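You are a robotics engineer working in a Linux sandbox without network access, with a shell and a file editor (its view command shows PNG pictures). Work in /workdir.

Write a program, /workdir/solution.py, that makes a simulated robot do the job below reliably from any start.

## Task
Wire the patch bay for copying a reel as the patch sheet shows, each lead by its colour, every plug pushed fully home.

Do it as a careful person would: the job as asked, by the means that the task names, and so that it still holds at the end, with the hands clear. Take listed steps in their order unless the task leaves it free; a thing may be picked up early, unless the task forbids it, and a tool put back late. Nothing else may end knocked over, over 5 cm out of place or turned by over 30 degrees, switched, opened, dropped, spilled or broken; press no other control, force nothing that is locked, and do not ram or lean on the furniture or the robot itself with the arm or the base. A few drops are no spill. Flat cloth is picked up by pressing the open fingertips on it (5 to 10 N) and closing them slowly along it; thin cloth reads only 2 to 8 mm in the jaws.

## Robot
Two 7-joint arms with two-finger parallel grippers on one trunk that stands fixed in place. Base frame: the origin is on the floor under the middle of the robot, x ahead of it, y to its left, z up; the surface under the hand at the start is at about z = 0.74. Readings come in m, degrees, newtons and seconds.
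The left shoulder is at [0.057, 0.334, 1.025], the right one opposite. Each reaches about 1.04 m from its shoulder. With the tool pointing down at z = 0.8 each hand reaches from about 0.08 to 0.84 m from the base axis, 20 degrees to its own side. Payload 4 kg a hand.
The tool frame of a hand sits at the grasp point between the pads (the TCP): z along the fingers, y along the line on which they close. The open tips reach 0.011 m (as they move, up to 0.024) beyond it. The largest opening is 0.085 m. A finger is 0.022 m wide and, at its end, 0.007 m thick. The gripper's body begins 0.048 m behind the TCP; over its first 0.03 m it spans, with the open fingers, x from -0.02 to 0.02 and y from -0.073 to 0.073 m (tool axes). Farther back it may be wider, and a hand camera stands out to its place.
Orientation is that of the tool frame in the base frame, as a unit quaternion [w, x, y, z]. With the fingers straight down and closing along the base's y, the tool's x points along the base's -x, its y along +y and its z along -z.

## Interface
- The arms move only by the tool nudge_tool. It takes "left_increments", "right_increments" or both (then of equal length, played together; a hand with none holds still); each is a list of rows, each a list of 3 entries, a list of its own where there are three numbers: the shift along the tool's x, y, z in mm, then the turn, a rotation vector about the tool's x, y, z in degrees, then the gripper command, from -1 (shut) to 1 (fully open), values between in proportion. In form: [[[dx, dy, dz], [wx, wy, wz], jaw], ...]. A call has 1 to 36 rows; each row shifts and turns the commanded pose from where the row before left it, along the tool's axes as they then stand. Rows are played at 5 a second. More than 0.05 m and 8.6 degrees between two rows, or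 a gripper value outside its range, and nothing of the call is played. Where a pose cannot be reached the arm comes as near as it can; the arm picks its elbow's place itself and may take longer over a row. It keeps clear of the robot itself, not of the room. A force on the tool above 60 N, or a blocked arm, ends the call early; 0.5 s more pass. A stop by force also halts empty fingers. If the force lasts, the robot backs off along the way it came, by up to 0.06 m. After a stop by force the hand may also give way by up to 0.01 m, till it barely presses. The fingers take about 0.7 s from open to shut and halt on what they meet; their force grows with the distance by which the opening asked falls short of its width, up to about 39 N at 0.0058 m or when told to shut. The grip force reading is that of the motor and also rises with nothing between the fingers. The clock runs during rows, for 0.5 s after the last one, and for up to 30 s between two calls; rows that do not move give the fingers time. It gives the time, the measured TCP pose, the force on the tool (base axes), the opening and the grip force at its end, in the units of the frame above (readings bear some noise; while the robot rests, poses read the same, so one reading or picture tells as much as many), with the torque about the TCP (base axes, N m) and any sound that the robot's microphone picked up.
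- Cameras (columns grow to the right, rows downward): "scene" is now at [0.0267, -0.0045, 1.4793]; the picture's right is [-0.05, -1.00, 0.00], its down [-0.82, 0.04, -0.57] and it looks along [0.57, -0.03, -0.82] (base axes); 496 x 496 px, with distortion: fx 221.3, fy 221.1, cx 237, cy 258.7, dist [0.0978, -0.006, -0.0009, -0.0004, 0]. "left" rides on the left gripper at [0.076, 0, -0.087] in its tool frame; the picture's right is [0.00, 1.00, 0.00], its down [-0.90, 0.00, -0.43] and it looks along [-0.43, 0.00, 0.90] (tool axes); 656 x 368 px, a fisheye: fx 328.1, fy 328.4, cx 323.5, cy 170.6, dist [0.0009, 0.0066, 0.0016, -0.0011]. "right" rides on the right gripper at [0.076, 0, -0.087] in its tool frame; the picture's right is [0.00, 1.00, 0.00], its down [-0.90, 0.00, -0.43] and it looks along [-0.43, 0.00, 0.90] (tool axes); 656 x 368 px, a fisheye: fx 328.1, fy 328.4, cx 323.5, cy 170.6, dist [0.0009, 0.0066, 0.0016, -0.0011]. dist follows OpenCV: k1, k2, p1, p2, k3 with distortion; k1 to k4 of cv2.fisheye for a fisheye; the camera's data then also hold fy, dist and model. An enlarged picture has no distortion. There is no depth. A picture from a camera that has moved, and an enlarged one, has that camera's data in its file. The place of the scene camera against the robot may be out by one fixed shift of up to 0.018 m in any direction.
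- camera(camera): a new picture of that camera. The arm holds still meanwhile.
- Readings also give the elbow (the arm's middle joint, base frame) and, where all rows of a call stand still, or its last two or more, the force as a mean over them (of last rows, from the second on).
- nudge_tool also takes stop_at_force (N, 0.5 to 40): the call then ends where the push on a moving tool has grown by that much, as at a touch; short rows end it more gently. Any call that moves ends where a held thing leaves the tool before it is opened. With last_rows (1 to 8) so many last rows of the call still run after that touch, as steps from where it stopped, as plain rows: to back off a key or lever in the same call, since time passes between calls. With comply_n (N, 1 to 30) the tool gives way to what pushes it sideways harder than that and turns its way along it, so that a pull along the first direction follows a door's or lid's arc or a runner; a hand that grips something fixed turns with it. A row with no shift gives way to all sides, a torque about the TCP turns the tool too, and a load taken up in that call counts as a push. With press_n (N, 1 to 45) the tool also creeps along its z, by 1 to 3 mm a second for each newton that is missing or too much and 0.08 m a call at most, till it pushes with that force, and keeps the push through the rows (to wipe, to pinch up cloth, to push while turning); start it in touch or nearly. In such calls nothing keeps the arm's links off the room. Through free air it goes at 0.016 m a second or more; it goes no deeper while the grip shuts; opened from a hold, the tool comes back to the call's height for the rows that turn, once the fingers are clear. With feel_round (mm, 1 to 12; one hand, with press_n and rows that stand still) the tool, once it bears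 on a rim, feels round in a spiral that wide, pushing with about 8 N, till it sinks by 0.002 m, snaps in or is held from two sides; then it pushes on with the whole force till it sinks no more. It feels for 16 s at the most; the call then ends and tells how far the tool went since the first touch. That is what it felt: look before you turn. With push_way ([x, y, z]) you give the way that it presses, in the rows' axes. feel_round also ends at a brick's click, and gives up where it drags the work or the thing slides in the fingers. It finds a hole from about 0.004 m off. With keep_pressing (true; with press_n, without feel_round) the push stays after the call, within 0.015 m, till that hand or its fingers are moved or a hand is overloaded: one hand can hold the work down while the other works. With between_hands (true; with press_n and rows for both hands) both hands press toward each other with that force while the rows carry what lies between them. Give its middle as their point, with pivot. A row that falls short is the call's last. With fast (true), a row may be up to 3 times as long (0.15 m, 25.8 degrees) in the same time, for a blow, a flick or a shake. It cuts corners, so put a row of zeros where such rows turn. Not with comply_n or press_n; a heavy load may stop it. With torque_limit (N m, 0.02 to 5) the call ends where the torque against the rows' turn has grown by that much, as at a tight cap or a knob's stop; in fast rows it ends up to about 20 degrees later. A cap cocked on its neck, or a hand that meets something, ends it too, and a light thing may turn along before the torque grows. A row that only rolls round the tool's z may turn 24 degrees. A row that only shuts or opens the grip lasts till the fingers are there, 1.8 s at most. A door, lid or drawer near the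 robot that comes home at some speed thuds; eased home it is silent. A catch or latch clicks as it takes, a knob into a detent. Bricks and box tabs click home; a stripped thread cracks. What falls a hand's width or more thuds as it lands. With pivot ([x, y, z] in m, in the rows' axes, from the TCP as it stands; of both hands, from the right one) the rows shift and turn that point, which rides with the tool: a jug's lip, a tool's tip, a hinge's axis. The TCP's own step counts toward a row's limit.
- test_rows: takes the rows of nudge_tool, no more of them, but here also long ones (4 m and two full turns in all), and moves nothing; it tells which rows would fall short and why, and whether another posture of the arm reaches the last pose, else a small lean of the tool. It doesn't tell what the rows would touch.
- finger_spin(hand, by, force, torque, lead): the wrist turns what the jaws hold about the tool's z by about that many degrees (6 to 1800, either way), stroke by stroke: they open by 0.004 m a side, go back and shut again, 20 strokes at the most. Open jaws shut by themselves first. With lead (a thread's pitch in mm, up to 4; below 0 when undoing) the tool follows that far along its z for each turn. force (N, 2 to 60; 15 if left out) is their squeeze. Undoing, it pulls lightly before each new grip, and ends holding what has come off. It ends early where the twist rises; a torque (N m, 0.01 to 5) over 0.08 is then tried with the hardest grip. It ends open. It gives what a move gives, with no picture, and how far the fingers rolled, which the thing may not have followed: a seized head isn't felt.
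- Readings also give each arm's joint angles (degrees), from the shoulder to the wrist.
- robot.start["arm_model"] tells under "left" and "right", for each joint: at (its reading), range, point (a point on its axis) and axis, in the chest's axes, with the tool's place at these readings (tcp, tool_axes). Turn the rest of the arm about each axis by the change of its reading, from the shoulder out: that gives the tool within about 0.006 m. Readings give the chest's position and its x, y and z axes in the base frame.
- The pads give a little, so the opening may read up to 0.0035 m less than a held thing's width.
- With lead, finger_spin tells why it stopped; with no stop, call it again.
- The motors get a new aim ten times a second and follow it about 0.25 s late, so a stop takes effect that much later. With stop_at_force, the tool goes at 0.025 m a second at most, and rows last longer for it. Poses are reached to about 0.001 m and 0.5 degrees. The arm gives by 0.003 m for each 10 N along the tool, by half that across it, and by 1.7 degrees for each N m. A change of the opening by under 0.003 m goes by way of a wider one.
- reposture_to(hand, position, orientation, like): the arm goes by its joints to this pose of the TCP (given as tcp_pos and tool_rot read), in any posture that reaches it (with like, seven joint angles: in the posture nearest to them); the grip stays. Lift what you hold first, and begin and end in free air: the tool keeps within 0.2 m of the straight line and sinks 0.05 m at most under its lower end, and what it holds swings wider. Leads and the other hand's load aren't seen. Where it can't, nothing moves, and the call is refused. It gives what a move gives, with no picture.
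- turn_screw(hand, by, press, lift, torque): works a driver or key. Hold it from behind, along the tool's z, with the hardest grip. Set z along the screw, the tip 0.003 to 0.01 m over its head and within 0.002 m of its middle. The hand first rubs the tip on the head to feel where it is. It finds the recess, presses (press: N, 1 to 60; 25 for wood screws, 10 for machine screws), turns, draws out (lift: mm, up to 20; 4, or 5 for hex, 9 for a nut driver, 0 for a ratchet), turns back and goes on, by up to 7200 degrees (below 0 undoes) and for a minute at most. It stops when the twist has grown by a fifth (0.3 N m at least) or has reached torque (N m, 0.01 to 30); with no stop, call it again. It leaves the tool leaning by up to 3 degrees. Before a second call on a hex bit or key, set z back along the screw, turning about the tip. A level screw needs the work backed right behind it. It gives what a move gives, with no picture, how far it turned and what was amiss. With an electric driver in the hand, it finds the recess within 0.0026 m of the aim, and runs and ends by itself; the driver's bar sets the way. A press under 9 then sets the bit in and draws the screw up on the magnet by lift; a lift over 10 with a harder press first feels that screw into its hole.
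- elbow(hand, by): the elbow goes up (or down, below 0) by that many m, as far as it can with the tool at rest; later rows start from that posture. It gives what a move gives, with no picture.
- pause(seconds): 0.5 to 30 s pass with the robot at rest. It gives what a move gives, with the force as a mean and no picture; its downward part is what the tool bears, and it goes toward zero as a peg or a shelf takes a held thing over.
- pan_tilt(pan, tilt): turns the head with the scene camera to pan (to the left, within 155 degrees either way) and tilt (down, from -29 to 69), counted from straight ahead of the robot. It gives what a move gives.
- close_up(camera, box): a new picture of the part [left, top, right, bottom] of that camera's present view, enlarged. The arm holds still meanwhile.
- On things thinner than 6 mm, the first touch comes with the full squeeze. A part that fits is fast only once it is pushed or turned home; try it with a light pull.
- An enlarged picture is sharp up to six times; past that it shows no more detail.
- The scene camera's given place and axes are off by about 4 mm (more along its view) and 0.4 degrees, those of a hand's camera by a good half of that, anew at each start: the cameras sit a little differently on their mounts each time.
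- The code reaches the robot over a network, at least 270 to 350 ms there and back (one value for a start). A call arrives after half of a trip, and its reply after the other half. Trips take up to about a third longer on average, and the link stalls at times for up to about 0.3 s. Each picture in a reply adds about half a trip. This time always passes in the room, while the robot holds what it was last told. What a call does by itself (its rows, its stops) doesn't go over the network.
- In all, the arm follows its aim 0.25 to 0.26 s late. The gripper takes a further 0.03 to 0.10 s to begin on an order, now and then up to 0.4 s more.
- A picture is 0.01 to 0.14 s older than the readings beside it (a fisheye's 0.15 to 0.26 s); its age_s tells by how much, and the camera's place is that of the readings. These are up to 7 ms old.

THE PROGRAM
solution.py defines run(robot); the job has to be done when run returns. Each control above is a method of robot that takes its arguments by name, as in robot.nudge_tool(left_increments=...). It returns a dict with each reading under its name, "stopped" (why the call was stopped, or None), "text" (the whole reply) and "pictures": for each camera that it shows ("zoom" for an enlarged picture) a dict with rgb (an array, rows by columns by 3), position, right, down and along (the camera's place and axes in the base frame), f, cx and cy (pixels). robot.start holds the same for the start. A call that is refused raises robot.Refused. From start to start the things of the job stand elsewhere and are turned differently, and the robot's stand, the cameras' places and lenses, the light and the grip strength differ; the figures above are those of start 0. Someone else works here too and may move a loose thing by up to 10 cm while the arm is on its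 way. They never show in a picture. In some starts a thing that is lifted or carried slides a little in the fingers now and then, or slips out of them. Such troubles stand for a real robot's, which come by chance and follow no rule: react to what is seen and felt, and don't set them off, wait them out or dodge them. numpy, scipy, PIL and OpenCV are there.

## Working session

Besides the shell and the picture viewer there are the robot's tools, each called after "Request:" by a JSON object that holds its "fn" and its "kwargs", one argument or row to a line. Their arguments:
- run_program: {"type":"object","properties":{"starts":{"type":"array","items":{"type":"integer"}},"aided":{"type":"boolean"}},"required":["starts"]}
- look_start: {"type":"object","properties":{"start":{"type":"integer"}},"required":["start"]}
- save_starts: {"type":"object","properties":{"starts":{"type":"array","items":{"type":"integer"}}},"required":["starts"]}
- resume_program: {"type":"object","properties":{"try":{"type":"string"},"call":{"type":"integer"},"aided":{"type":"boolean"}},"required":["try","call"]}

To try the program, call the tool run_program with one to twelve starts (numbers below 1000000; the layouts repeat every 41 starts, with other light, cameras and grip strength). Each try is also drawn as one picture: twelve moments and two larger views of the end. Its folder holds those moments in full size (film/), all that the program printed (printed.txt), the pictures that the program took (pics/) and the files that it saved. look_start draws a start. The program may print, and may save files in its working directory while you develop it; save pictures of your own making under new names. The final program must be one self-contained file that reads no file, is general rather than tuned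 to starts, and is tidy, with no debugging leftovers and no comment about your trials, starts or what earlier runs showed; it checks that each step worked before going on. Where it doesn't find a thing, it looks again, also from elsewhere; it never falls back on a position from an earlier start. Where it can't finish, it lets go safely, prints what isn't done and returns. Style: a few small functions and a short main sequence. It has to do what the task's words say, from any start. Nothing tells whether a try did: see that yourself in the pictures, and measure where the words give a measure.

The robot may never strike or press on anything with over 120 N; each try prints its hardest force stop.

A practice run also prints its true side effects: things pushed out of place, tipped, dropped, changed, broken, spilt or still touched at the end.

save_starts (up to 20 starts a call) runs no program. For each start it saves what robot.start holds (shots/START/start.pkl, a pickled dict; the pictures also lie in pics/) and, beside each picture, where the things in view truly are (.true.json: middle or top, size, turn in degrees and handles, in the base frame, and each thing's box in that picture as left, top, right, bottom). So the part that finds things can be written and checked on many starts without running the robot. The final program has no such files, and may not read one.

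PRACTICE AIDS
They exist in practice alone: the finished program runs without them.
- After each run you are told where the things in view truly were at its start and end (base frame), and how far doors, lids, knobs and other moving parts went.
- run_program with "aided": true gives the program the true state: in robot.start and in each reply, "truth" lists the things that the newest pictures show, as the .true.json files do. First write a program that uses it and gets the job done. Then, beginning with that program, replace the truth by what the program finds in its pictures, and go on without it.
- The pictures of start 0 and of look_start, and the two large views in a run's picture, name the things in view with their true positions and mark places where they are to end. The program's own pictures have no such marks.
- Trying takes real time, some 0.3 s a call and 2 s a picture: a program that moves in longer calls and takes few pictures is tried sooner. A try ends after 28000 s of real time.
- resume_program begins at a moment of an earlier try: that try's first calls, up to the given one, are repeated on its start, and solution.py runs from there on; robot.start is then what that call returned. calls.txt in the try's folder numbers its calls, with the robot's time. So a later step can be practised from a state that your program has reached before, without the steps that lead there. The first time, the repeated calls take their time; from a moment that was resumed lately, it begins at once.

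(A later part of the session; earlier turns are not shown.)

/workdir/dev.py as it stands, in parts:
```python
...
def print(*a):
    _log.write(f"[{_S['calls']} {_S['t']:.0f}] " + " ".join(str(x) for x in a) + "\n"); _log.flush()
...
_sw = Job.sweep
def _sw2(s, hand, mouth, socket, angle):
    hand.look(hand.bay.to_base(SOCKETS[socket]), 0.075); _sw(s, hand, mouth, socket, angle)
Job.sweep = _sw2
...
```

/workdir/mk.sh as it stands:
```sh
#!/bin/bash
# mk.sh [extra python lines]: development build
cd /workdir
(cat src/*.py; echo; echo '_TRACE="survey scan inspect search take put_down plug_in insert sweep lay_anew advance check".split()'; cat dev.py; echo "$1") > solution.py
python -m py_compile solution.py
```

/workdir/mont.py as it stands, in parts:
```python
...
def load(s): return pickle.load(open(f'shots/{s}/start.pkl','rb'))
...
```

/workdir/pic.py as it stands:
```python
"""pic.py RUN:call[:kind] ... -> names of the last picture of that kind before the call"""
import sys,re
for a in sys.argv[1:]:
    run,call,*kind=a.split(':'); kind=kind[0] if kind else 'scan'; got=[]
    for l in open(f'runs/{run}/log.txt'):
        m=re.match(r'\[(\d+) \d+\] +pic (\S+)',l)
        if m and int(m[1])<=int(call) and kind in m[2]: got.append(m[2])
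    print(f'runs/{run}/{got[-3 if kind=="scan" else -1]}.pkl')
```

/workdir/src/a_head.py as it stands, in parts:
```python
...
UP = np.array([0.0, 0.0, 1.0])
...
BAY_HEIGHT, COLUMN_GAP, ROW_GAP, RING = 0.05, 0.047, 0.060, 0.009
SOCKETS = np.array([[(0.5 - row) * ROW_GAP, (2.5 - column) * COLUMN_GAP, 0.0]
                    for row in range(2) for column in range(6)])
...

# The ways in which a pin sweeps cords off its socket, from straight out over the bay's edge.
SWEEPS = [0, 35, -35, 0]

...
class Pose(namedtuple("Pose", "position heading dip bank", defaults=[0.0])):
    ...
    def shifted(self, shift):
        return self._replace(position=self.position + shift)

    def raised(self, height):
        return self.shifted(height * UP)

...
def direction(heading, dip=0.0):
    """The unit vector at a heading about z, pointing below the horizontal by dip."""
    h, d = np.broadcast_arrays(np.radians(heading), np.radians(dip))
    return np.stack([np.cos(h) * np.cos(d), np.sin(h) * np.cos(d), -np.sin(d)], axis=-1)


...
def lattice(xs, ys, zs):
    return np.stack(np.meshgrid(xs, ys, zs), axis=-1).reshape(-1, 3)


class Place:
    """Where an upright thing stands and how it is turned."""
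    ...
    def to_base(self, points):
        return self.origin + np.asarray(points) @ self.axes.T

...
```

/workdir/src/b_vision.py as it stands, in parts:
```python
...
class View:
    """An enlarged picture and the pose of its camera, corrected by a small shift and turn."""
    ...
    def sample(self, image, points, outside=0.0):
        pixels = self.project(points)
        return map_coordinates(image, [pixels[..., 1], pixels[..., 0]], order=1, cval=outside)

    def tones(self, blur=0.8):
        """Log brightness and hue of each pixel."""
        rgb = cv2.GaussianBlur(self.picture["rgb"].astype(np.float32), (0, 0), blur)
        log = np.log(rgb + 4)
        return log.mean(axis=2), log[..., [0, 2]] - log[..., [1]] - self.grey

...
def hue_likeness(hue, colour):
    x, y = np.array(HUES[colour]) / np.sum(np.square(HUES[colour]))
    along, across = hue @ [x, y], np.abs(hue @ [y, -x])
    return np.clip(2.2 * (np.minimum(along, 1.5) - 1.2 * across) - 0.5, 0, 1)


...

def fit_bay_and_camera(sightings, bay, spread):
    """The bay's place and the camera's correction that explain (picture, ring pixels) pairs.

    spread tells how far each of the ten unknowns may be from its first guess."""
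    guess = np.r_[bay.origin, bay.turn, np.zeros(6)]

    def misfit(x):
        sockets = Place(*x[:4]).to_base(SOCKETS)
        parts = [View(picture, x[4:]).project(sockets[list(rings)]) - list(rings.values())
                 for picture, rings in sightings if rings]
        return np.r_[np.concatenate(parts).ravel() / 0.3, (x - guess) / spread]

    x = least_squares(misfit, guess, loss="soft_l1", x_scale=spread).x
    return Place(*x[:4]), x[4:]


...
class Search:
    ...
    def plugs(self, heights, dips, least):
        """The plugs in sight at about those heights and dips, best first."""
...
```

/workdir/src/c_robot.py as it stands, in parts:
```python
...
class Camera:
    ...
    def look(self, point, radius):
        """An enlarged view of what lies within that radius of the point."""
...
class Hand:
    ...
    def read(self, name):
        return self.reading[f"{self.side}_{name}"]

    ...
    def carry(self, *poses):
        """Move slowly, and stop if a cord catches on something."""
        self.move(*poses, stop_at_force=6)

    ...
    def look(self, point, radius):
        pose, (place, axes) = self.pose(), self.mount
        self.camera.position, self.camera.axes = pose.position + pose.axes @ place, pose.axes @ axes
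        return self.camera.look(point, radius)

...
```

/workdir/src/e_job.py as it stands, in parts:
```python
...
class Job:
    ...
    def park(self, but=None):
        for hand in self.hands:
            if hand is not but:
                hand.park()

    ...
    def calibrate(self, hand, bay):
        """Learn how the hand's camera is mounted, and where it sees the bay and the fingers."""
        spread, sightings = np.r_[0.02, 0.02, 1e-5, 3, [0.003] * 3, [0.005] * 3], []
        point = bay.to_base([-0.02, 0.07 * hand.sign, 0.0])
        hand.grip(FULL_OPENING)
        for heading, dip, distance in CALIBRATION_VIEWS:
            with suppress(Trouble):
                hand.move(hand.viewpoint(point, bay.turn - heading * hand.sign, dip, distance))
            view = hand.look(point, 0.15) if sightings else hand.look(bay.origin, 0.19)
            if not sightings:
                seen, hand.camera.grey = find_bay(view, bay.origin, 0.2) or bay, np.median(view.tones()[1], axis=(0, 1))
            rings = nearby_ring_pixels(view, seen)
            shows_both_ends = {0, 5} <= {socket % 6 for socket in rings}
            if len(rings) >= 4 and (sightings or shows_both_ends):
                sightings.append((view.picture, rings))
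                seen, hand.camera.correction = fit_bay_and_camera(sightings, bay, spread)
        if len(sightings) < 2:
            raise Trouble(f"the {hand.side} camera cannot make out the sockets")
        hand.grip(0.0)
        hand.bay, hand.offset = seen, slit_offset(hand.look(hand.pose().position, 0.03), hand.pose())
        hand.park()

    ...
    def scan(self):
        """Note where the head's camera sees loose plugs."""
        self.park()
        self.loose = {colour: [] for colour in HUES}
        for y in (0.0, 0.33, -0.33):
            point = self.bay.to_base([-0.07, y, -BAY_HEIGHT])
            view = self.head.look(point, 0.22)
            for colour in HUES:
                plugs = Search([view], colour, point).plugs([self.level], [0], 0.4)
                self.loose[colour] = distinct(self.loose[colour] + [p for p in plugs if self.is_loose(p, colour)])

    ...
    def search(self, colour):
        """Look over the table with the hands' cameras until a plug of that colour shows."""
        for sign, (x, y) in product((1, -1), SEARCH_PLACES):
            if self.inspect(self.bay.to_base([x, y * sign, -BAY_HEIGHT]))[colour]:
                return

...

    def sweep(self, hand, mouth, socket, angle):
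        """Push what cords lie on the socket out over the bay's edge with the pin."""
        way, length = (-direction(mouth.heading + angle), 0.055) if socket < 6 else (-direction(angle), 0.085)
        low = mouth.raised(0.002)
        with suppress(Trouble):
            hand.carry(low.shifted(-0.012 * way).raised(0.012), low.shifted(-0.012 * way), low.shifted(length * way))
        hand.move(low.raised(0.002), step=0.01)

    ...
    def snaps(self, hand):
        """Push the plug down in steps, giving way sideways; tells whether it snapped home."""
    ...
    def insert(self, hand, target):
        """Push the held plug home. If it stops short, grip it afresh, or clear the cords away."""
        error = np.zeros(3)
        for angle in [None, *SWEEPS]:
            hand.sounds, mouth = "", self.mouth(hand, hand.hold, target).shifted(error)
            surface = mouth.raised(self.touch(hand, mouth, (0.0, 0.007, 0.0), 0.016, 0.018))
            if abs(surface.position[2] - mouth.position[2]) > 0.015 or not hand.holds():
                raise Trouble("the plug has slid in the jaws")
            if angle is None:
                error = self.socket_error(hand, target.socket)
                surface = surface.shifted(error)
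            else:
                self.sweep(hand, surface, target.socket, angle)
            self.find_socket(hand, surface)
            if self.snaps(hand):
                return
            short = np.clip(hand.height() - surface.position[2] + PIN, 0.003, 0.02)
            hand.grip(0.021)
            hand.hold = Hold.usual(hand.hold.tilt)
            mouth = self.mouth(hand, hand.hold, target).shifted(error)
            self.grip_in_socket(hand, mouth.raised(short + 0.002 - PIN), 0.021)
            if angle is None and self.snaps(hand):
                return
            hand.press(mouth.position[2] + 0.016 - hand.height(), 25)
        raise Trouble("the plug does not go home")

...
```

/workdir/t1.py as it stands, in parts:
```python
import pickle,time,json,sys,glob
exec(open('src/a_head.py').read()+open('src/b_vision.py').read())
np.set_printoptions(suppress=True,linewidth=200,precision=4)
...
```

```bash
cd /workdir && for f in runs/0{1,2}*/log.txt; do grep -H -n "pop" $f | grep EXTRA | cut -c1-90; done | head -40; grep -h -o "'heard': '[^']*'" runs/02*/log.txt | sort | uniq -c
```

```text
runs/018_start1/log.txt:63:[99 275]   EXTRA nudge_tool {'heard': 'pop'} None
runs/018_start1/log.txt:133:[201 595]   EXTRA nudge_tool {'heard': 'pop'} None
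runs/018_start2/log.txt:113:[175 454]   EXTRA nudge_tool {'heard': 'pop'} None
runs/018_start2/log.txt:202:[326 1004]   EXTRA nudge_tool {'heard': 'pop'} None
runs/019_start0/log.txt:93:[153 267]   EXTRA nudge_tool {'heard': 'pop'} None
runs/019_start0/log.txt:202:[322 604]   EXTRA nudge_tool {'heard': 'pop'} None
runs/020_start5/log.txt:584:[816 958]   EXTRA nudge_tool {'heard': 'pop'} None
runs/021_start1/log.txt:256:[444 829]   EXTRA nudge_tool {'heard': 'pop'} None
runs/021_start1/log.txt:327:[548 1046]   EXTRA nudge_tool {'heard': 'pop'} None
runs/021_start10/log.txt:272:[471 822]   EXTRA nudge_tool {'heard': 'pop'} None
runs/021_start12/log.txt:120:[209 392]   EXTRA nudge_tool {'heard': 'pop'} None
runs/021_start19/log.txt:138:[200 380]   EXTRA nudge_tool {'heard': 'pop'} None
runs/021_start19/log.txt:166:[241 501]   EXTRA nudge_tool {'heard': 'pop'} None
runs/021_start19/log.txt:234:[345 719]   EXTRA nudge_tool {'heard': 'pop'} None
runs/021_start19/log.txt:349:[625 1244]   EXTRA nudge_tool {'heard': 'pop'} None
runs/021_start27/log.txt:369:[630 1164]   EXTRA nudge_tool {'heard': 'pop'} None
runs/021_start33/log.txt:135:[230 446]   EXTRA nudge_tool {'heard': 'pop'} None
runs/021_start33/log.txt:199:[326 660]   EXTRA nudge_tool {'heard': 'pop'} None
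runs/021_start33/log.txt:371:[652 1274]   EXTRA nudge_tool {'heard': 'pop'} None
runs/021_start36/log.txt:119:[173 329]   EXTRA nudge_tool {'heard': 'pop'} None
runs/021_start38/log.txt:382:[607 1112]   EXTRA nudge_tool {'heard': 'pop'} None
runs/021_start4/log.txt:199:[328 612]   EXTRA nudge_tool {'heard': 'pop'} None
runs/021_start4/log.txt:227:[371 735]   EXTRA nudge_tool {'heard': 'pop'} None
runs/021_start4/log.txt:408:[675 1287]   EXTRA nudge_tool {'heard': 'pop'} None
runs/021_start8/log.txt:202:[389 695]   EXTRA nudge_tool {'heard': 'pop'} None
runs/021_start8/log.txt:392:[708 1306]   EXTRA nudge_tool {'heard': 'pop'} None
runs/023_start1/log.txt:64:[99 211]   EXTRA nudge_tool {'heard': 'pop'} None
runs/023_start1/log.txt:170:[250 511]   EXTRA nudge_tool {'heard': 'pop'} None
runs/023_start1/log.txt:349:[578 1154]   EXTRA nudge_tool {'heard': 'pop'} None
runs/023_start12/log.txt:143:[207 412]   EXTRA nudge_tool {'heard': 'pop'} None
runs/023_start12/log.txt:171:[250 529]   EXTRA nudge_tool {'heard': 'pop'} None
runs/023_start12/log.txt:377:[531 1150]   EXTRA nudge_tool {'heard': 'pop'} None
runs/023_start14/log.txt:212:[279 660]   EXTRA nudge_tool {'heard': 'pop'} None
runs/023_start19/log.txt:63:[98 202]   EXTRA nudge_tool {'heard': 'pop'} None
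runs/023_start19/log.txt:207:[366 702]   EXTRA nudge_tool {'heard': 'pop'} None
runs/023_start25/log.txt:64:[97 205]   EXTRA nudge_tool {'heard': 'pop'} None
runs/023_start25/log.txt:203:[262 580]   EXTRA nudge_tool {'heard': 'pop'} None
runs/023_start27/log.txt:67:[104 202]   EXTRA nudge_tool {'heard': 'pop'} None
runs/023_start27/log.txt:338:[483 996]   EXTRA nudge_tool {'heard': 'pop'} None
runs/023_start33/log.txt:124:[181 388]   EXTRA nudge_tool {'heard': 'pop'} None
     51 'heard': 'pop'
    371 'heard': 'snap'
      7 'heard': 'thud'
      6 'heard': 'thud, thud'
```

```bash
cd /workdir && python - <<'P'
import glob,re,collections
C=collections.Counter()
for f in sorted(glob.glob('runs/02*/log.txt')):
    last=None
    for l in open(f):
        m=re.match(r'\[\d+ \d+\] > (\w+)',l)
        if m: last=m[1]
        if 'EXTRA' in l and 'pop' in l: C[last]+=1; 
        if 'EXTRA' in l and 'pop' in l and last!='lay_anew': print(f,l[:40].strip(),last)
print(C)
P
```

```text
Counter({'lay_anew': 51})
```

```bash
cd /workdir && cat > t15.py <<'E'
import sys,glob,pickle,re
src=''.join(open(f).read() for f in sorted(glob.glob('src/*.py'))); exec(src)
W={0:'red',10:'red',2:'blue',8:'blue',3:'yellow',11:'yellow',4:'green',6:'green',5:'white',7:'white'}
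rows=[]
for run in sorted(glob.glob('runs/02[46]_*')):
    log=open(run+'/log.txt').read()
    m=re.search(r'cal Place\(\[([^]]*)\] (\S+)\)',log)
    if not m: continue
    bay=Place(*map(float,m[1].split()),float(m[2]))
    files=sorted(glob.glob(run+'/*_scan_s.pkl'))[::3]
    for f in files:
        p=pickle.load(open(f,'rb')); v=View(p,p['correction'],p['grey'])
        T=np.array([t['centre'] for t in p['truth'] if t['name']=='jack plug'])
        b,h=v.tones()
        for k,c in W.items():
            s=bay.to_base(SOCKETS[k]); filled=(np.linalg.norm(T-s-[0,0,0.008],axis=1)<0.004).any()
            ring=v.sample(b,s+0.0062*direction(np.arange(0,360,30)))
            hole=v.sample(b,s[None])[0]
            barrel=s+np.linspace(0.0,0.03,8)[:,None,None]*UP+np.array([-0.004,0,0.004])[:,None]*[0,1,0]
            fill=v.sample(hue_likeness(h,c),barrel).mean() if c!='white' else 0
            rows.append((k,filled,np.percentile(ring,25)-hole,ring.min()-hole,fill,f))
for k in W:
    for fl in (1,0):
        R=[r for r in rows if r[0]==k and r[1]==fl]; a=np.array([r[2:5] for r in R],float)
        print(k,W[k],'in ' if fl else 'out',len(R),*[np.round(np.percentile(a[:,i],[0,5,50,95,100]),2) for i in range(3)])
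E
python t15.py
```

```text
0 red in  102 [-0.54 -0.48  0.01  0.32  0.5 ] [-0.92 -0.82 -0.29  0.11  0.33] [0.42 0.5  0.8  1.   1.  ]
0 red out 147 [0.19 0.88 1.7  1.82 1.88] [0.01 0.85 1.7  1.82 1.87] [0. 0. 0. 0. 0.]
10 red in  83 [-0.58 -0.14 -0.04  0.11  0.27] [-1.13 -0.56 -0.31 -0.11  0.17] [0.34 0.85 1.   1.   1.  ]
10 red out 166 [-0.45 -0.12  1.28  2.09  2.21] [-0.77 -0.47  1.28  2.07  2.2 ] [0. 0. 0. 0. 0.]
2 blue in  203 [-0.84 -0.54  0.01  0.32  0.47] [-1.31 -1.06 -0.28  0.09  0.25] [0.27 0.51 1.   1.   1.  ]
2 blue out 46 [-0.37 -0.3   0.46  0.79  2.21] [-0.42 -0.37  0.46  0.79  2.21] [0. 0. 0. 0. 0.]
8 blue in  172 [-1.57 -0.67 -0.11  0.26  0.43] [-2.21 -0.8  -0.34 -0.06  0.27] [0.45 0.65 1.   1.   1.  ]
8 blue out 77 [-0.21  0.16  0.87  1.72  2.19] [-0.25  0.04  0.83  1.68  2.18] [0.   0.   0.   0.24 0.32]
3 yellow in  195 [-0.95 -0.72 -0.08  0.3   0.51] [-1.38 -1.03 -0.32 -0.01  0.35] [0.38 0.6  1.   1.   1.  ]
3 yellow out 54 [-0.33 -0.16  1.04  2.06  2.09] [-0.69 -0.2   1.03  2.04  2.08] [0. 0. 0. 0. 0.]
11 yellow in  161 [-0.45 -0.3  -0.14  0.05  0.24] [-0.59 -0.49 -0.3  -0.07 -0.04] [0.59 1.   1.   1.   1.  ]
11 yellow out 88 [0.77 0.78 1.56 2.18 2.21] [0.77 0.77 1.55 2.18 2.2 ] [0. 0. 0. 0. 0.]
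4 green in  81 [-1.21 -0.8  -0.11  0.13  0.35] [-1.83 -1.32 -0.45 -0.15  0.18] [0.26 0.46 0.67 1.   1.  ]
4 green out 168 [-0.68 -0.14  1.43  1.94  2.05] [-0.96 -0.43  1.42  1.94  2.04] [0. 0. 0. 0. 0.]
6 green in  64 [-0.4  -0.3  -0.05  0.06  0.2 ] [-0.62 -0.6  -0.26 -0.04  0.1 ] [0.61 1.   1.   1.   1.  ]
6 green out 185 [0.17 1.2  1.78 2.03 2.2 ] [-0.2   1.2   1.77  2.01  2.2 ] [0. 0. 0. 0. 0.]
5 white in  10 [-0.64 -0.63 -0.39 -0.19 -0.15] [-0.87 -0.86 -0.67 -0.3  -0.25] [0. 0. 0. 0. 0.]
5 white out 239 [-0.46  1.02  1.69  1.91  2.02] [-0.6   0.79  1.66  1.88  2.02] [0. 0. 0. 0. 0.]
7 white in  18 [-0.59 -0.55 -0.4  -0.18 -0.14] [-0.95 -0.89 -0.56 -0.3  -0.23] [0. 0. 0. 0. 0.]
7 white out 231 [0.4  1.21 1.73 1.99 2.1 ] [0.13 1.15 1.68 1.96 2.09] [0. 0. 0. 0. 0.]
```

```bash
cd /workdir && cat runs/02[346]_*/log.txt | grep -E 'Not done|Trying again' | sed -E 's/^\[[0-9 ]*\] //; s/(red|blue|green|yellow|white)/C/g; s/(left|right)/H/; s/^(Not done|Trying again): //' | sort | uniq -c | sort -rn; grep -l 'gripped cleanly' runs/02[346]_*/log.txt; ls -d runs/02[346]_* | wc -l
```

```text
     60 the C plug had to be moved first
     18 the pin does not find its socket
     17 the H hand did not get where it was sent
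     10 no plug stands in the socket
      6 no C plug can be found that a hand can grip
      3 the plug does not go home
      2 the H hand has no clean grip on the C plug
      2 the C plug has moved
32
```

```bash
cd /workdir && python - <<'P'
def sub(p, old, new):
    s=open(p).read(); assert s.count(old)==1,(p,old,s.count(old)); open(p,'w').write(s.replace(old,new))
sub('src/a_head.py','''# The ways in which a pin sweeps cords off its socket, from straight out over the bay's edge.
SWEEPS = [0, 35, -35, 0]''','''# The ways in which a pin sweeps cords off its socket: the angle from straight out over the bay's
# edge, and the height from which it comes down behind them.
SWEEPS = [(0, 0.012), (0, 0.035), (35, 0.035), (-35, 0.035)]''')
sub('src/e_job.py','''    def sweep(self, hand, mouth, socket, angle):''','''    def sweep(self, hand, mouth, socket, angle, height):''')
sub('src/e_job.py','''        with suppress(Trouble):
            hand.carry(low.shifted(-0.012 * way).raised(0.012), low.shifted(-0.012 * way), low.shifted(length * way))
''','''        behind = low.shifted(-0.013 * way)
        with suppress(Trouble):
            hand.carry(low.raised(height), behind.raised(height), behind, low.shifted(length * way))
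''')
sub('src/e_job.py','for angle in [None, *SWEEPS]:','for sweep in [None, *SWEEPS]:')
sub('src/e_job.py','''            if angle is None:
                error''','''            if sweep is None:
                error''')
sub('src/e_job.py','self.sweep(hand, surface, target.socket, angle)','self.sweep(hand, surface, target.socket, *sweep)')
sub('src/e_job.py','if angle is None and self.snaps(hand):','if sweep is None and self.snaps(hand):')
sub('src/e_job.py','''        """Note where the head's camera sees loose plugs."""
        self.park()
        self.loose''','''        """See with the head's camera which plugs are still in, and note where loose ones lie."""
        self.park()
        view = self.head.look(self.bay.origin, 0.2)
        self.filled = {socket: colour for socket, colour in self.filled.items()
                       if not looks_empty(view, self.bay.to_base(SOCKETS[socket]), colour)}
        self.loose''')
sub('src/b_vision.py','''def fit_bay_and_camera(''','''def looks_empty(view, socket, colour):
    """Whether the dark hole shows at that socket's place, or nothing of its plug's colour does."""
    brightness, hue = view.tones()
    hole, *ring = view.sample(brightness, np.vstack([socket, socket + 0.7 * RING * direction(np.arange(0, 360, 30))]))
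    barrel = socket + lattice([0], [-0.004, 0, 0.004], np.linspace(0, 0.03, 8))
    return (np.percentile(ring, 25) - hole > 0.9
            or colour != "white" and view.sample(hue_likeness(hue, colour), barrel).mean() < 0.05)


def fit_bay_and_camera(''')
sub('dev.py','''def _sw2(s, hand, mouth, socket, angle):
    hand.look(hand.bay.to_base(SOCKETS[socket]), 0.075); _sw(s, hand, mouth, socket, angle)''','''def _sw2(s, hand, mouth, socket, *a):
    hand.look(hand.bay.to_base(SOCKETS[socket]), 0.075); _sw(s, hand, mouth, socket, *a)''')
open('dev.py','a').write('''_lk = looks_empty
def looks_empty(view, socket, colour):
    r = _lk(view, socket, colour)
    if r: print("NOTE EMPTY", colour, socket)
    return r
''')
sub('pic.py','got[-3 if','got[-4 if')
P
./mk.sh '_S["limit"]=2200'
```

```text
(no output)
```

Request:
{"fn": "run_program", "kwargs": {
  "starts": [6,9,17,22,28,31,33,34,35,37,38,39],
  "aided": true
}}

```text
start 6: the program ran to its end; ended at 1691 s after 739 calls; force stops 0; side effects: none; picture: runs/029_start6/film.png
truly, at the start (base frame, m): patch lead middle [0.521, 0.377, 0.743]; jack plug middle [0.459, 0.262, 0.747], turned 146.0 degrees; jack plug middle [0.501, 0.248, 0.747], turned 95.0 degrees; patch lead middle [0.31, -0.165, 0.741]; jack plug middle [0.366, -0.046, 0.747], turned -35.0 degrees; jack plug middle [0.402, -0.072, 0.747], turned -35.0 degrees; patch lead middle [0.423, 0.239, 0.743]; jack plug middle [0.381, 0.117, 0.747], turned 141.0 degrees; jack plug middle [0.423, 0.107, 0.747], turned 155.0 degrees; patch lead middle [0.56, -0.334, 0.743]; jack plug middle [0.481, -0.229, 0.747], turned -166.0 degrees; jack plug middle [0.52, -0.209, 0.747], turned 115.0 degrees; patch lead middle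 [0.649, 0.403, 0.743]; jack plug middle [0.605, 0.281, 0.747], turned 93.0 degrees; jack plug middle [0.648, 0.271, 0.747], turned 156.0 degrees; patch sheet middle [0.751, -0.244, 0.873], turned -91.0 degrees
truly, at the end (base frame, m): patch lead middle [0.534, 0.056, 0.852]; jack plug middle [0.585, 0.126, 0.798], turned 178.0 degrees; jack plug middle [0.525, -0.062, 0.798], turned -43.0 degrees; patch lead middle [0.529, -0.009, 0.825]; jack plug middle [0.585, 0.033, 0.798], turned 1.0 degrees; jack plug middle [0.525, 0.032, 0.799], turned 83.0 degrees; patch lead middle [0.571, -0.057, 0.822]; jack plug middle [0.585, -0.014, 0.798], turned 174.0 degrees; jack plug middle [0.525, -0.109, 0.798], turned -62.0 degrees; patch lead middle [0.556, 0.0, 0.855]; jack plug middle [0.585, -0.061, 0.798], turned -3.0 degrees; jack plug middle [0.525, 0.126, 0.798], turned -19.0 degrees; patch lead middle [0.516, 0.003, 0.841]; jack plug middle [0.525, 0.079, 0.798], turned -172.0 degrees; jack plug middle [0.585, -0.108, 0.798], turned -11.0 degrees

start 9: the program ran to its end; ended at 999 s after 462 calls; force stops 0; side effects: none; picture: runs/029_start9/film.png
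truly, at the start (base frame, m): patch lead middle [0.529, 0.361, 0.743]; jack plug middle [0.515, 0.23, 0.747], turned 169.0 degrees; jack plug middle [0.559, 0.233, 0.747], turned 110.0 degrees; patch lead middle [0.376, -0.199, 0.742]; jack plug middle [0.407, -0.072, 0.747], turned -23.0 degrees; jack plug middle [0.447, -0.09, 0.747], turned -23.0 degrees; patch lead middle [0.375, 0.219, 0.742]; jack plug middle [0.417, 0.096, 0.747], turned -152.0 degrees; jack plug middle [0.456, 0.117, 0.747], turned -152.0 degrees; patch lead middle [0.42, -0.314, 0.743]; jack plug middle [0.442, -0.184, 0.747], turned 148.0 degrees; jack plug middle [0.484, -0.199, 0.747], turned 68.0 degrees; patch lead middle [0.666, 0.333, 0.743]; jack plug middle [0.661, 0.202, 0.747], turned 89.0 degrees; jack plug middle [0.705, 0.208, 0.747], turned 171.0 degrees; patch sheet middle [0.797, -0.328, 0.873], turned -94.0 degrees
truly, at the end (base frame, m): patch lead middle [0.616, -0.002, 0.904]; jack plug middle [0.635, 0.076, 0.798], turned 176.0 degrees; jack plug middle [0.575, -0.111, 0.798], turned -44.0 degrees; patch lead middle [0.657, -0.051, 0.833]; jack plug middle [0.575, -0.017, 0.798], turned 130.0 degrees; jack plug middle [0.635, -0.017, 0.798], turned 19.0 degrees; patch lead middle [0.647, -0.115, 0.825]; jack plug middle [0.635, -0.064, 0.798], turned 177.0 degrees; jack plug middle [0.575, -0.158, 0.798], turned -161.0 degrees; patch lead middle [0.584, -0.036, 0.826]; jack plug middle [0.635, -0.111, 0.798], turned 14.0 degrees; jack plug middle [0.575, 0.076, 0.798], turned -32.0 degrees; patch lead middle [0.571, -0.054, 0.852]; jack plug middle [0.575, 0.029, 0.798], turned 176.0 degrees; jack plug middle [0.635, -0.158, 0.798], turned -8.0 degrees

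start 17: the program ran to its end; ended at 1309 s after 606 calls; force stops 0; side effects: none; picture: runs/029_start17/film.png
truly, at the start (base frame, m): patch lead middle [0.526, 0.239, 0.743]; jack plug middle [0.534, 0.108, 0.747], turned 178.0 degrees; jack plug middle [0.577, 0.118, 0.747], turned 115.0 degrees; patch lead middle [0.448, -0.429, 0.743]; jack plug middle [0.423, -0.3, 0.747], turned 133.0 degrees; jack plug middle [0.467, -0.3, 0.747], turned 164.0 degrees; patch lead middle [0.488, 0.031, 0.743]; jack plug middle [0.423, -0.082, 0.747], turned 134.0 degrees; jack plug middle [0.464, -0.099, 0.747], turned 146.0 degrees; patch lead middle [0.51, -0.532, 0.743]; jack plug middle [0.529, -0.402, 0.747], turned 147.0 degrees; jack plug middle [0.571, -0.416, 0.747], turned 81.0 degrees; patch lead middle [0.648, 0.228, 0.743]; jack plug middle [0.643, 0.097, 0.747], turned 89.0 degrees; jack plug middle [0.687, 0.103, 0.747], turned 171.0 degrees; patch sheet middle [0.783, -0.409, 0.873], turned -98.0 degrees
truly, at the end (base frame, m): patch lead middle [0.616, -0.104, 0.903]; jack plug middle [0.635, -0.024, 0.798], turned 174.0 degrees; jack plug middle [0.575, -0.212, 0.798], turned -52.0 degrees; patch lead middle [0.624, -0.168, 0.825]; jack plug middle [0.635, -0.117, 0.798], turned 0.0 degrees; jack plug middle [0.575, -0.118, 0.798], turned -27.0 degrees; patch lead middle [0.578, -0.186, 0.825]; jack plug middle [0.635, -0.165, 0.798], turned -171.0 degrees; jack plug middle [0.575, -0.258, 0.798], turned -65.0 degrees; patch lead middle [0.575, -0.142, 0.831]; jack plug middle [0.635, -0.211, 0.798], turned 16.0 degrees; jack plug middle [0.575, -0.023, 0.798], turned -24.0 degrees; patch lead middle [0.582, -0.194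, 0.849]; jack plug middle [0.575, -0.071, 0.798], turned -3.0 degrees; jack plug middle [0.635, -0.258, 0.798], turned -166.0 degrees

start 22: the program ran to its end; ended at 1204 s after 583 calls; force stops 0; side effects: none; picture: runs/029_start22/film.png
truly, at the start (base frame, m): patch lead middle [0.513, 0.305, 0.743]; jack plug middle [0.493, 0.175, 0.747], turned 166.0 degrees; jack plug middle [0.537, 0.176, 0.747], turned 108.0 degrees; patch lead middle [0.35, -0.301, 0.743]; jack plug middle [0.394, -0.178, 0.747], turned 4.0 degrees; jack plug middle [0.433, -0.199, 0.747], turned 128.0 degrees; patch lead middle [0.428, 0.089, 0.743]; jack plug middle [0.427, -0.042, 0.747], turned 154.0 degrees; jack plug middle [0.47, -0.035, 0.747], turned 171.0 degrees; patch lead middle [0.454, -0.478, 0.743]; jack plug middle [0.476, -0.348, 0.747], turned 148.0 degrees; jack plug middle [0.517, -0.363, 0.747], turned 69.0 degrees; patch lead middle [0.633, 0.268, 0.743]; jack plug middle [0.604, 0.141, 0.747], turned 79.0 degrees; jack plug middle [0.648, 0.139, 0.747], turned 161.0 degrees; return box leaflet middle [0.781, 0.15, 0.873], turned 90.0 degrees
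truly, at the end (base frame, m): patch lead middle [0.571, -0.043, 0.847]; jack plug middle [0.585, 0.026, 0.798], turned 172.0 degrees; jack plug middle [0.525, -0.161, 0.798], turned -29.0 degrees; patch lead middle [0.607, -0.1, 0.832]; jack plug middle [0.525, -0.067, 0.798], turned 127.0 degrees; jack plug middle [0.585, -0.067, 0.798], turned 13.0 degrees; patch lead middle [0.596, -0.163, 0.825]; jack plug middle [0.585, -0.114, 0.798], turned 173.0 degrees; jack plug middle [0.525, -0.208, 0.798], turned -162.0 degrees; patch lead middle [0.531, -0.085, 0.826]; jack plug middle [0.585, -0.161, 0.798], turned 13.0 degrees; jack plug middle [0.525, 0.026, 0.798], turned -41.0 degrees; patch lead middle [0.511, -0.11, 0.848]; jack plug middle [0.525, -0.021, 0.798], turned 169.0 degrees; jack plug middle [0.585, -0.208, 0.798], turned 24.0 degrees

start 28: the program ran to its end; ended at 1324 s after 598 calls; force stops 0; side effects: none; picture: runs/029_start28/film.png
truly, at the start (base frame, m): patch lead middle [0.495, 0.459, 0.743]; jack plug middle [0.467, 0.331, 0.747], turned 151.0 degrees; jack plug middle [0.51, 0.329, 0.747], turned 110.0 degrees; patch lead middle [0.375, -0.176, 0.743]; jack plug middle [0.416, -0.052, 0.747], turned 31.0 degrees; jack plug middle [0.455, -0.072, 0.747], turned 133.0 degrees; patch lead middle [0.425, 0.257, 0.743]; jack plug middle [0.378, 0.136, 0.747], turned 139.0 degrees; jack plug middle [0.42, 0.125, 0.747], turned 153.0 degrees; patch lead middle [0.57, -0.33, 0.743]; jack plug middle [0.526, -0.207, 0.747], turned 177.0 degrees; jack plug middle [0.569, -0.199, 0.747], turned 98.0 degrees; patch lead middle [0.604, 0.435, 0.743]; jack plug middle [0.589, 0.305, 0.747], turned 85.0 degrees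; jack plug middle [0.632, 0.307, 0.747], turned 166.0 degrees; patch sheet middle [0.73, -0.226, 0.873], turned -100.0 degrees
truly, at the end (base frame, m): patch lead middle [0.563, 0.11, 0.836]; jack plug middle [0.585, 0.176, 0.798], turned 177.0 degrees; jack plug middle [0.525, -0.011, 0.798], turned -31.0 degrees; patch lead middle [0.537, 0.031, 0.825]; jack plug middle [0.585, 0.082, 0.798], turned 2.0 degrees; jack plug middle [0.525, 0.082, 0.798], turned -24.0 degrees; patch lead middle [0.596, -0.013, 0.823]; jack plug middle [0.585, 0.036, 0.798], turned 174.0 degrees; jack plug middle [0.525, -0.058, 0.798], turned -165.0 degrees; patch lead middle [0.537, 0.056, 0.844]; jack plug middle [0.585, -0.011, 0.798], turned 4.0 degrees; jack plug middle [0.525, 0.176, 0.798], turned -26.0 degrees; patch lead middle [0.547, 0.041, 0.862]; jack plug middle [0.525, 0.129, 0.798], turned 173.0 degrees; jack plug middle [0.585, -0.059, 0.798], turned -12.0 degrees

start 31: the program ran to its end; ended at 1621 s after 752 calls; force stops 0; side effects: none; picture: runs/029_start31/film.png
truly, at the start (base frame, m): patch lead middle [0.502, 0.385, 0.743]; jack plug middle [0.493, 0.254, 0.747], turned 171.0 degrees; jack plug middle [0.537, 0.259, 0.747], turned 112.0 degrees; patch lead middle [0.399, -0.203, 0.743]; jack plug middle [0.416, -0.073, 0.747], turned 42.0 degrees; jack plug middle [0.458, -0.086, 0.747], turned 143.0 degrees; patch lead middle [0.382, 0.209, 0.743]; jack plug middle [0.422, 0.084, 0.747], turned 179.0 degrees; jack plug middle [0.461, 0.105, 0.747], turned -157.0 degrees; patch lead middle [0.46, -0.372, 0.743]; jack plug middle [0.474, -0.241, 0.747], turned 151.0 degrees; jack plug middle [0.516, -0.254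, 0.747], turned 71.0 degrees; patch lead middle [0.637, 0.409, 0.743]; jack plug middle [0.585, 0.289, 0.747], turned 68.0 degrees; jack plug middle [0.628, 0.279, 0.747], turned 150.0 degrees; patch sheet middle [0.725, -0.282, 0.873], turned -94.0 degrees
truly, at the end (base frame, m): patch lead middle [0.549, 0.05, 0.902]; jack plug middle [0.585, 0.126, 0.798], turned 173.0 degrees; jack plug middle [0.525, -0.061, 0.798], turned -49.0 degrees; patch lead middle [0.533, -0.001, 0.817]; jack plug middle [0.585, 0.032, 0.798], turned 11.0 degrees; jack plug middle [0.525, 0.033, 0.798], turned -18.0 degrees; patch lead middle [0.607, -0.059, 0.821]; jack plug middle [0.525, -0.108, 0.798], turned -19.0 degrees; jack plug middle [0.585, -0.014, 0.798], turned 167.0 degrees; patch lead middle [0.531, 0.012, 0.829]; jack plug middle [0.585, -0.061, 0.798], turned 8.0 degrees; jack plug middle [0.525, 0.126, 0.798], turned -28.0 degrees; patch lead middle [0.52, -0.004, 0.855]; jack plug middle [0.525, 0.079, 0.798], turned 176.0 degrees; jack plug middle [0.585, -0.108, 0.798], turned -8.0 degrees

start 33: the program ran to its end; ended at 1289 s after 587 calls; force stops 0; side effects: none; picture: runs/029_start33/film.png
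truly, at the start (base frame, m): patch lead middle [0.673, 0.391, 0.743]; jack plug middle [0.625, 0.269, 0.748], turned -138.0 degrees; jack plug middle [0.668, 0.26, 0.747], turned 115.0 degrees; patch lead middle [0.505, -0.273, 0.743]; jack plug middle [0.501, -0.142, 0.747], turned 51.0 degrees; jack plug middle [0.545, -0.148, 0.747], turned 153.0 degrees; patch lead middle [0.62, 0.244, 0.743]; jack plug middle [0.559, 0.128, 0.747], turned 129.0 degrees; jack plug middle [0.6, 0.114, 0.747], turned 142.0 degrees; patch lead middle [0.767, -0.379, 0.743]; jack plug middle [0.728, -0.254, 0.747], turned 174.0 degrees; jack plug middle [0.771, -0.248, 0.747], turned 95.0 degrees; patch lead middle [0.798, 0.409, 0.743]; jack plug middle [0.749, 0.291, 0.747], turned 70.0 degrees; jack plug middle [0.79, 0.277, 0.747], turned 151.0 degrees
truly, at the end (base frame, m): patch lead middle [0.703, 0.062, 0.836]; jack plug middle [0.675, -0.061, 0.798], turned 120.0 degrees; jack plug middle [0.735, 0.127, 0.798], turned 171.0 degrees; patch lead middle [0.686, 0.008, 0.827]; jack plug middle [0.735, 0.033, 0.798], turned -3.0 degrees; jack plug middle [0.675, 0.033, 0.798], turned -20.0 degrees; patch lead middle [0.709, -0.015, 0.843]; jack plug middle [0.735, -0.015, 0.798], turned 171.0 degrees; jack plug middle [0.675, -0.109, 0.798], turned -139.0 degrees; patch lead middle [0.679, 0.002, 0.828]; jack plug middle [0.735, -0.061, 0.799], turned -7.0 degrees; jack plug middle [0.675, 0.126, 0.798], turned -41.0 degrees; patch lead middle [0.716, -0.004, 0.914]; jack plug middle [0.675, 0.079, 0.798], turned 169.0 degrees; jack plug middle [0.735, -0.108, 0.798], turned -176.0 degrees

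start 34: the program ran to its end; ended at 1292 s after 666 calls; force stops 0; side effects: none; picture: runs/029_start34/film.png
truly, at the start (base frame, m): patch lead middle [0.672, 0.298, 0.744]; jack plug middle [0.582, 0.208, 0.747], turned -30.0 degrees; jack plug middle [0.63, 0.168, 0.747], turned -24.0 degrees; patch lead middle [0.467, -0.365, 0.743]; jack plug middle [0.472, -0.234, 0.747], turned 47.0 degrees; jack plug middle [0.515, -0.244, 0.747], turned 149.0 degrees; patch lead middle [0.503, 0.224, 0.743]; jack plug middle [0.468, 0.097, 0.747], turned 140.0 degrees; jack plug middle [0.512, 0.093, 0.747], turned 156.0 degrees; patch lead middle [0.721, -0.465, 0.743]; jack plug middle [0.658, -0.356, 0.747], turned -159.0 degrees; jack plug middle [0.696, -0.334, 0.747], turned 74.0 degrees; patch lead middle [0.673, 0.287, 0.747]; jack plug middle [0.681, 0.162, 0.748], turned -158.0 degrees; jack plug middle [0.709, 0.162, 0.747], turned -162.0 degrees
truly, at the end (base frame, m): patch lead middle [0.639, -0.042, 0.83]; jack plug middle [0.685, 0.027, 0.798], turned 173.0 degrees; jack plug middle [0.625, -0.162, 0.798], turned -153.0 degrees; patch lead middle [0.646, -0.123, 0.825]; jack plug middle [0.685, -0.067, 0.798], turned -6.0 degrees; jack plug middle [0.625, -0.068, 0.798], turned -22.0 degrees; patch lead middle [0.69, -0.172, 0.823]; jack plug middle [0.685, -0.114, 0.798], turned 175.0 degrees; jack plug middle [0.625, -0.209, 0.798], turned -163.0 degrees; patch lead middle [0.679, -0.081, 0.854]; jack plug middle [0.685, -0.161, 0.798], turned -1.0 degrees; jack plug middle [0.625, 0.027, 0.798], turned -12.0 degrees; patch lead middle [0.64, -0.101, 0.833]; jack plug middle [0.685, -0.209, 0.798], turned 124.0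 degrees; jack plug middle [0.625, -0.021, 0.798], turned -180.0 degrees

start 35: the program ran to its end; ended at 1215 s after 564 calls; force stops 0; side effects: none; picture: runs/029_start35/film.png
truly, at the start (base frame, m): patch lead middle [0.575, 0.379, 0.743]; jack plug middle [0.596, 0.252, 0.747], turned -168.0 degrees; jack plug middle [0.629, 0.258, 0.747], turned 115.0 degrees; patch lead middle [0.569, -0.268, 0.743]; jack plug middle [0.565, -0.137, 0.747], turned 51.0 degrees; jack plug middle [0.608, -0.143, 0.747], turned 153.0 degrees; patch lead middle [0.564, 0.181, 0.743]; jack plug middle [0.569, 0.051, 0.747], turned 108.0 degrees; jack plug middle [0.612, 0.06, 0.747], turned 119.0 degrees; patch lead middle [0.649, -0.416, 0.743]; jack plug middle [0.645, -0.284, 0.747], turned 158.0 degrees; jack plug middle [0.689, -0.291, 0.747], turned 79.0 degrees; patch lead middle [0.774, 0.341, 0.743]; jack plug middle [0.76, 0.211, 0.747], turned 85.0 degrees; jack plug middle [0.803, 0.214, 0.747], turned 167.0 degrees
truly, at the end (base frame, m): patch lead middle [0.717, 0.009, 0.838]; jack plug middle [0.735, 0.076, 0.798], turned 175.0 degrees; jack plug middle [0.675, -0.111, 0.798], turned -30.0 degrees; patch lead middle [0.686, -0.067, 0.824]; jack plug middle [0.735, -0.018, 0.798], turned 2.0 degrees; jack plug middle [0.675, -0.018, 0.798], turned -21.0 degrees; patch lead middle [0.746, -0.116, 0.824]; jack plug middle [0.735, -0.065, 0.798], turned 178.0 degrees; jack plug middle [0.675, -0.158, 0.798], turned -157.0 degrees; patch lead middle [0.688, -0.043, 0.843]; jack plug middle [0.735, -0.111, 0.798], turned 6.0 degrees; jack plug middle [0.675, 0.077, 0.798], turned -31.0 degrees; patch lead middle [0.702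, -0.047, 0.845]; jack plug middle [0.675, 0.029, 0.798], turned 177.0 degrees; jack plug middle [0.735, -0.158, 0.798], turned -3.0 degrees

start 37: the program ran to its end; ended at 1213 s after 583 calls; force stops 0; side effects: none; picture: runs/029_start37/film.png
truly, at the start (base frame, m): patch lead middle [0.641, 0.391, 0.744]; jack plug middle [0.552, 0.295, 0.747], turned 146.0 degrees; jack plug middle [0.587, 0.271, 0.747], turned 149.0 degrees; patch lead middle [0.448, -0.313, 0.743]; jack plug middle [0.46, -0.183, 0.747], turned 44.0 degrees; jack plug middle [0.502, -0.194, 0.747], turned 146.0 degrees; patch lead middle [0.483, 0.297, 0.743]; jack plug middle [0.499, 0.167, 0.747], turned 167.0 degrees; jack plug middle [0.541, 0.179, 0.747], turned 176.0 degrees; patch lead middle [0.604, -0.382, 0.743]; jack plug middle [0.62, -0.252, 0.747], turned 150.0 degrees; jack plug middle [0.662, -0.265, 0.747], turned 71.0 degrees; patch lead middle [0.676, 0.411, 0.745]; jack plug middle [0.697, 0.28, 0.747], turned 10.0 degrees; jack plug middle [0.736, 0.296, 0.747], turned 19.0 degrees; patch sheet middle [0.837, -0.212, 0.873], turned -91.0 degrees
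truly, at the end (base frame, m): patch lead middle [0.654, 0.07, 0.843]; jack plug middle [0.685, 0.126, 0.798], turned 167.0 degrees; jack plug middle [0.625, -0.061, 0.798], turned -96.0 degrees; patch lead middle [0.632, 0.021, 0.821]; jack plug middle [0.685, 0.033, 0.798], turned 7.0 degrees; jack plug middle [0.625, 0.032, 0.798], turned -4.0 degrees; patch lead middle [0.685, -0.065, 0.836]; jack plug middle [0.685, -0.014, 0.798], turned 171.0 degrees; jack plug middle [0.625, -0.109, 0.798], turned 162.0 degrees; patch lead middle [0.647, 0.003, 0.845]; jack plug middle [0.685, -0.061, 0.798], turned -2.0 degrees; jack plug middle [0.625, 0.127, 0.798], turned -32.0 degrees; patch lead middle [0.626, -0.003, 0.854]; jack plug middle [0.625, 0.079, 0.798], turned 175.0 degrees; jack plug middle [0.685, -0.109, 0.798], turned -14.0 degrees

start 38: the program ran to its end; ended at 988 s after 473 calls; force stops 0; side effects: none; picture: runs/029_start38/film.png
truly, at the start (base frame, m): patch lead middle [0.648, 0.332, 0.743]; jack plug middle [0.598, 0.21, 0.747], turned 152.0 degrees; jack plug middle [0.641, 0.201, 0.747], turned 94.0 degrees; patch lead middle [0.574, -0.441, 0.743]; jack plug middle [0.551, -0.312, 0.747], turned 60.0 degrees; jack plug middle [0.595, -0.312, 0.747], turned 161.0 degrees; patch lead middle [0.512, 0.181, 0.743]; jack plug middle [0.532, 0.051, 0.747], turned 163.0 degrees; jack plug middle [0.574, 0.065, 0.747], turned -180.0 degrees; patch lead middle [0.657, -0.485, 0.743]; jack plug middle [0.671, -0.354, 0.747], turned 151.0 degrees; jack plug middle [0.714, -0.366, 0.747], turned 72.0 degrees; patch lead middle [0.74, 0.323, 0.743]; jack plug middle [0.694, 0.2, 0.747], turned 71.0 degrees;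 jack plug middle [0.737, 0.192, 0.747], turned 152.0 degrees; patch sheet middle [0.875, -0.29, 0.873], turned -92.0 degrees
truly, at the end (base frame, m): patch lead middle [0.716, -0.042, 0.837]; jack plug middle [0.735, 0.026, 0.798], turned -176.0 degrees; jack plug middle [0.675, -0.161, 0.798], turned -34.0 degrees; patch lead middle [0.677, -0.075, 0.822]; jack plug middle [0.735, -0.068, 0.798], turned -10.0 degrees; jack plug middle [0.675, -0.068, 0.798], turned -34.0 degrees; patch lead middle [0.745, -0.163, 0.824]; jack plug middle [0.735, -0.114, 0.798], turned -177.0 degrees; jack plug middle [0.675, -0.209, 0.798], turned -162.0 degrees; patch lead middle [0.688, -0.099, 0.835]; jack plug middle [0.735, -0.161, 0.798], turned 0.0 degrees; jack plug middle [0.675, 0.027, 0.798], turned -34.0 degrees; patch lead middle [0.701, -0.104, 0.844]; jack plug middle [0.675, -0.021, 0.798], turned 180.0 degrees; jack plug middle [0.735, -0.209, 0.798], turned -46.0 degrees

start 39: the program ran to its end; ended at 1282 s after 624 calls; force stops 0; side effects: none; picture: runs/029_start39/film.png
truly, at the start (base frame, m): patch lead middle [0.589, 0.274, 0.744]; jack plug middle [0.515, 0.168, 0.747], turned -21.0 degrees; jack plug middle [0.551, 0.147, 0.747], turned -25.0 degrees; patch lead middle [0.473, -0.359, 0.743]; jack plug middle [0.449, -0.23, 0.747], turned 60.0 degrees; jack plug middle [0.493, -0.229, 0.747], turned 161.0 degrees; patch lead middle [0.428, 0.099, 0.743]; jack plug middle [0.451, -0.03, 0.747], turned 165.0 degrees; jack plug middle [0.492, -0.015, 0.747], turned -178.0 degrees; patch lead middle [0.655, -0.513, 0.743]; jack plug middle [0.59, -0.405, 0.747], turned -158.0 degrees; jack plug middle [0.628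, -0.383, 0.747], turned 85.0 degrees; patch lead middle [0.622, 0.273, 0.746]; jack plug middle [0.611, 0.141, 0.748], turned -169.0 degrees; jack plug middle [0.659, 0.148, 0.747], turned -172.0 degrees; return box leaflet middle [0.831, 0.1, 0.873], turned 90.0 degrees
truly, at the end (base frame, m): patch lead middle [0.589, -0.085, 0.835]; jack plug middle [0.635, -0.024, 0.798], turned -175.0 degrees; jack plug middle [0.575, -0.212, 0.798], turned -158.0 degrees; patch lead middle [0.591, -0.181, 0.827]; jack plug middle [0.635, -0.118, 0.798], turned -14.0 degrees; jack plug middle [0.575, -0.118, 0.798], turned -36.0 degrees; patch lead middle [0.646, -0.216, 0.825]; jack plug middle [0.635, -0.164, 0.798], turned 176.0 degrees; jack plug middle [0.575, -0.258, 0.798], turned -173.0 degrees; patch lead middle [0.655, -0.513, 0.743]; jack plug middle [0.59, -0.405, 0.747], turned -158.0 degrees; jack plug middle [0.628, -0.383, 0.747], turned 85.0 degrees; patch lead middle [0.579, -0.145, 0.861]; jack plug middle [0.635, -0.259, 0.798], turned 145.0 degrees; jack plug middle [0.575, -0.071, 0.798], turned 171.0 degrees
```

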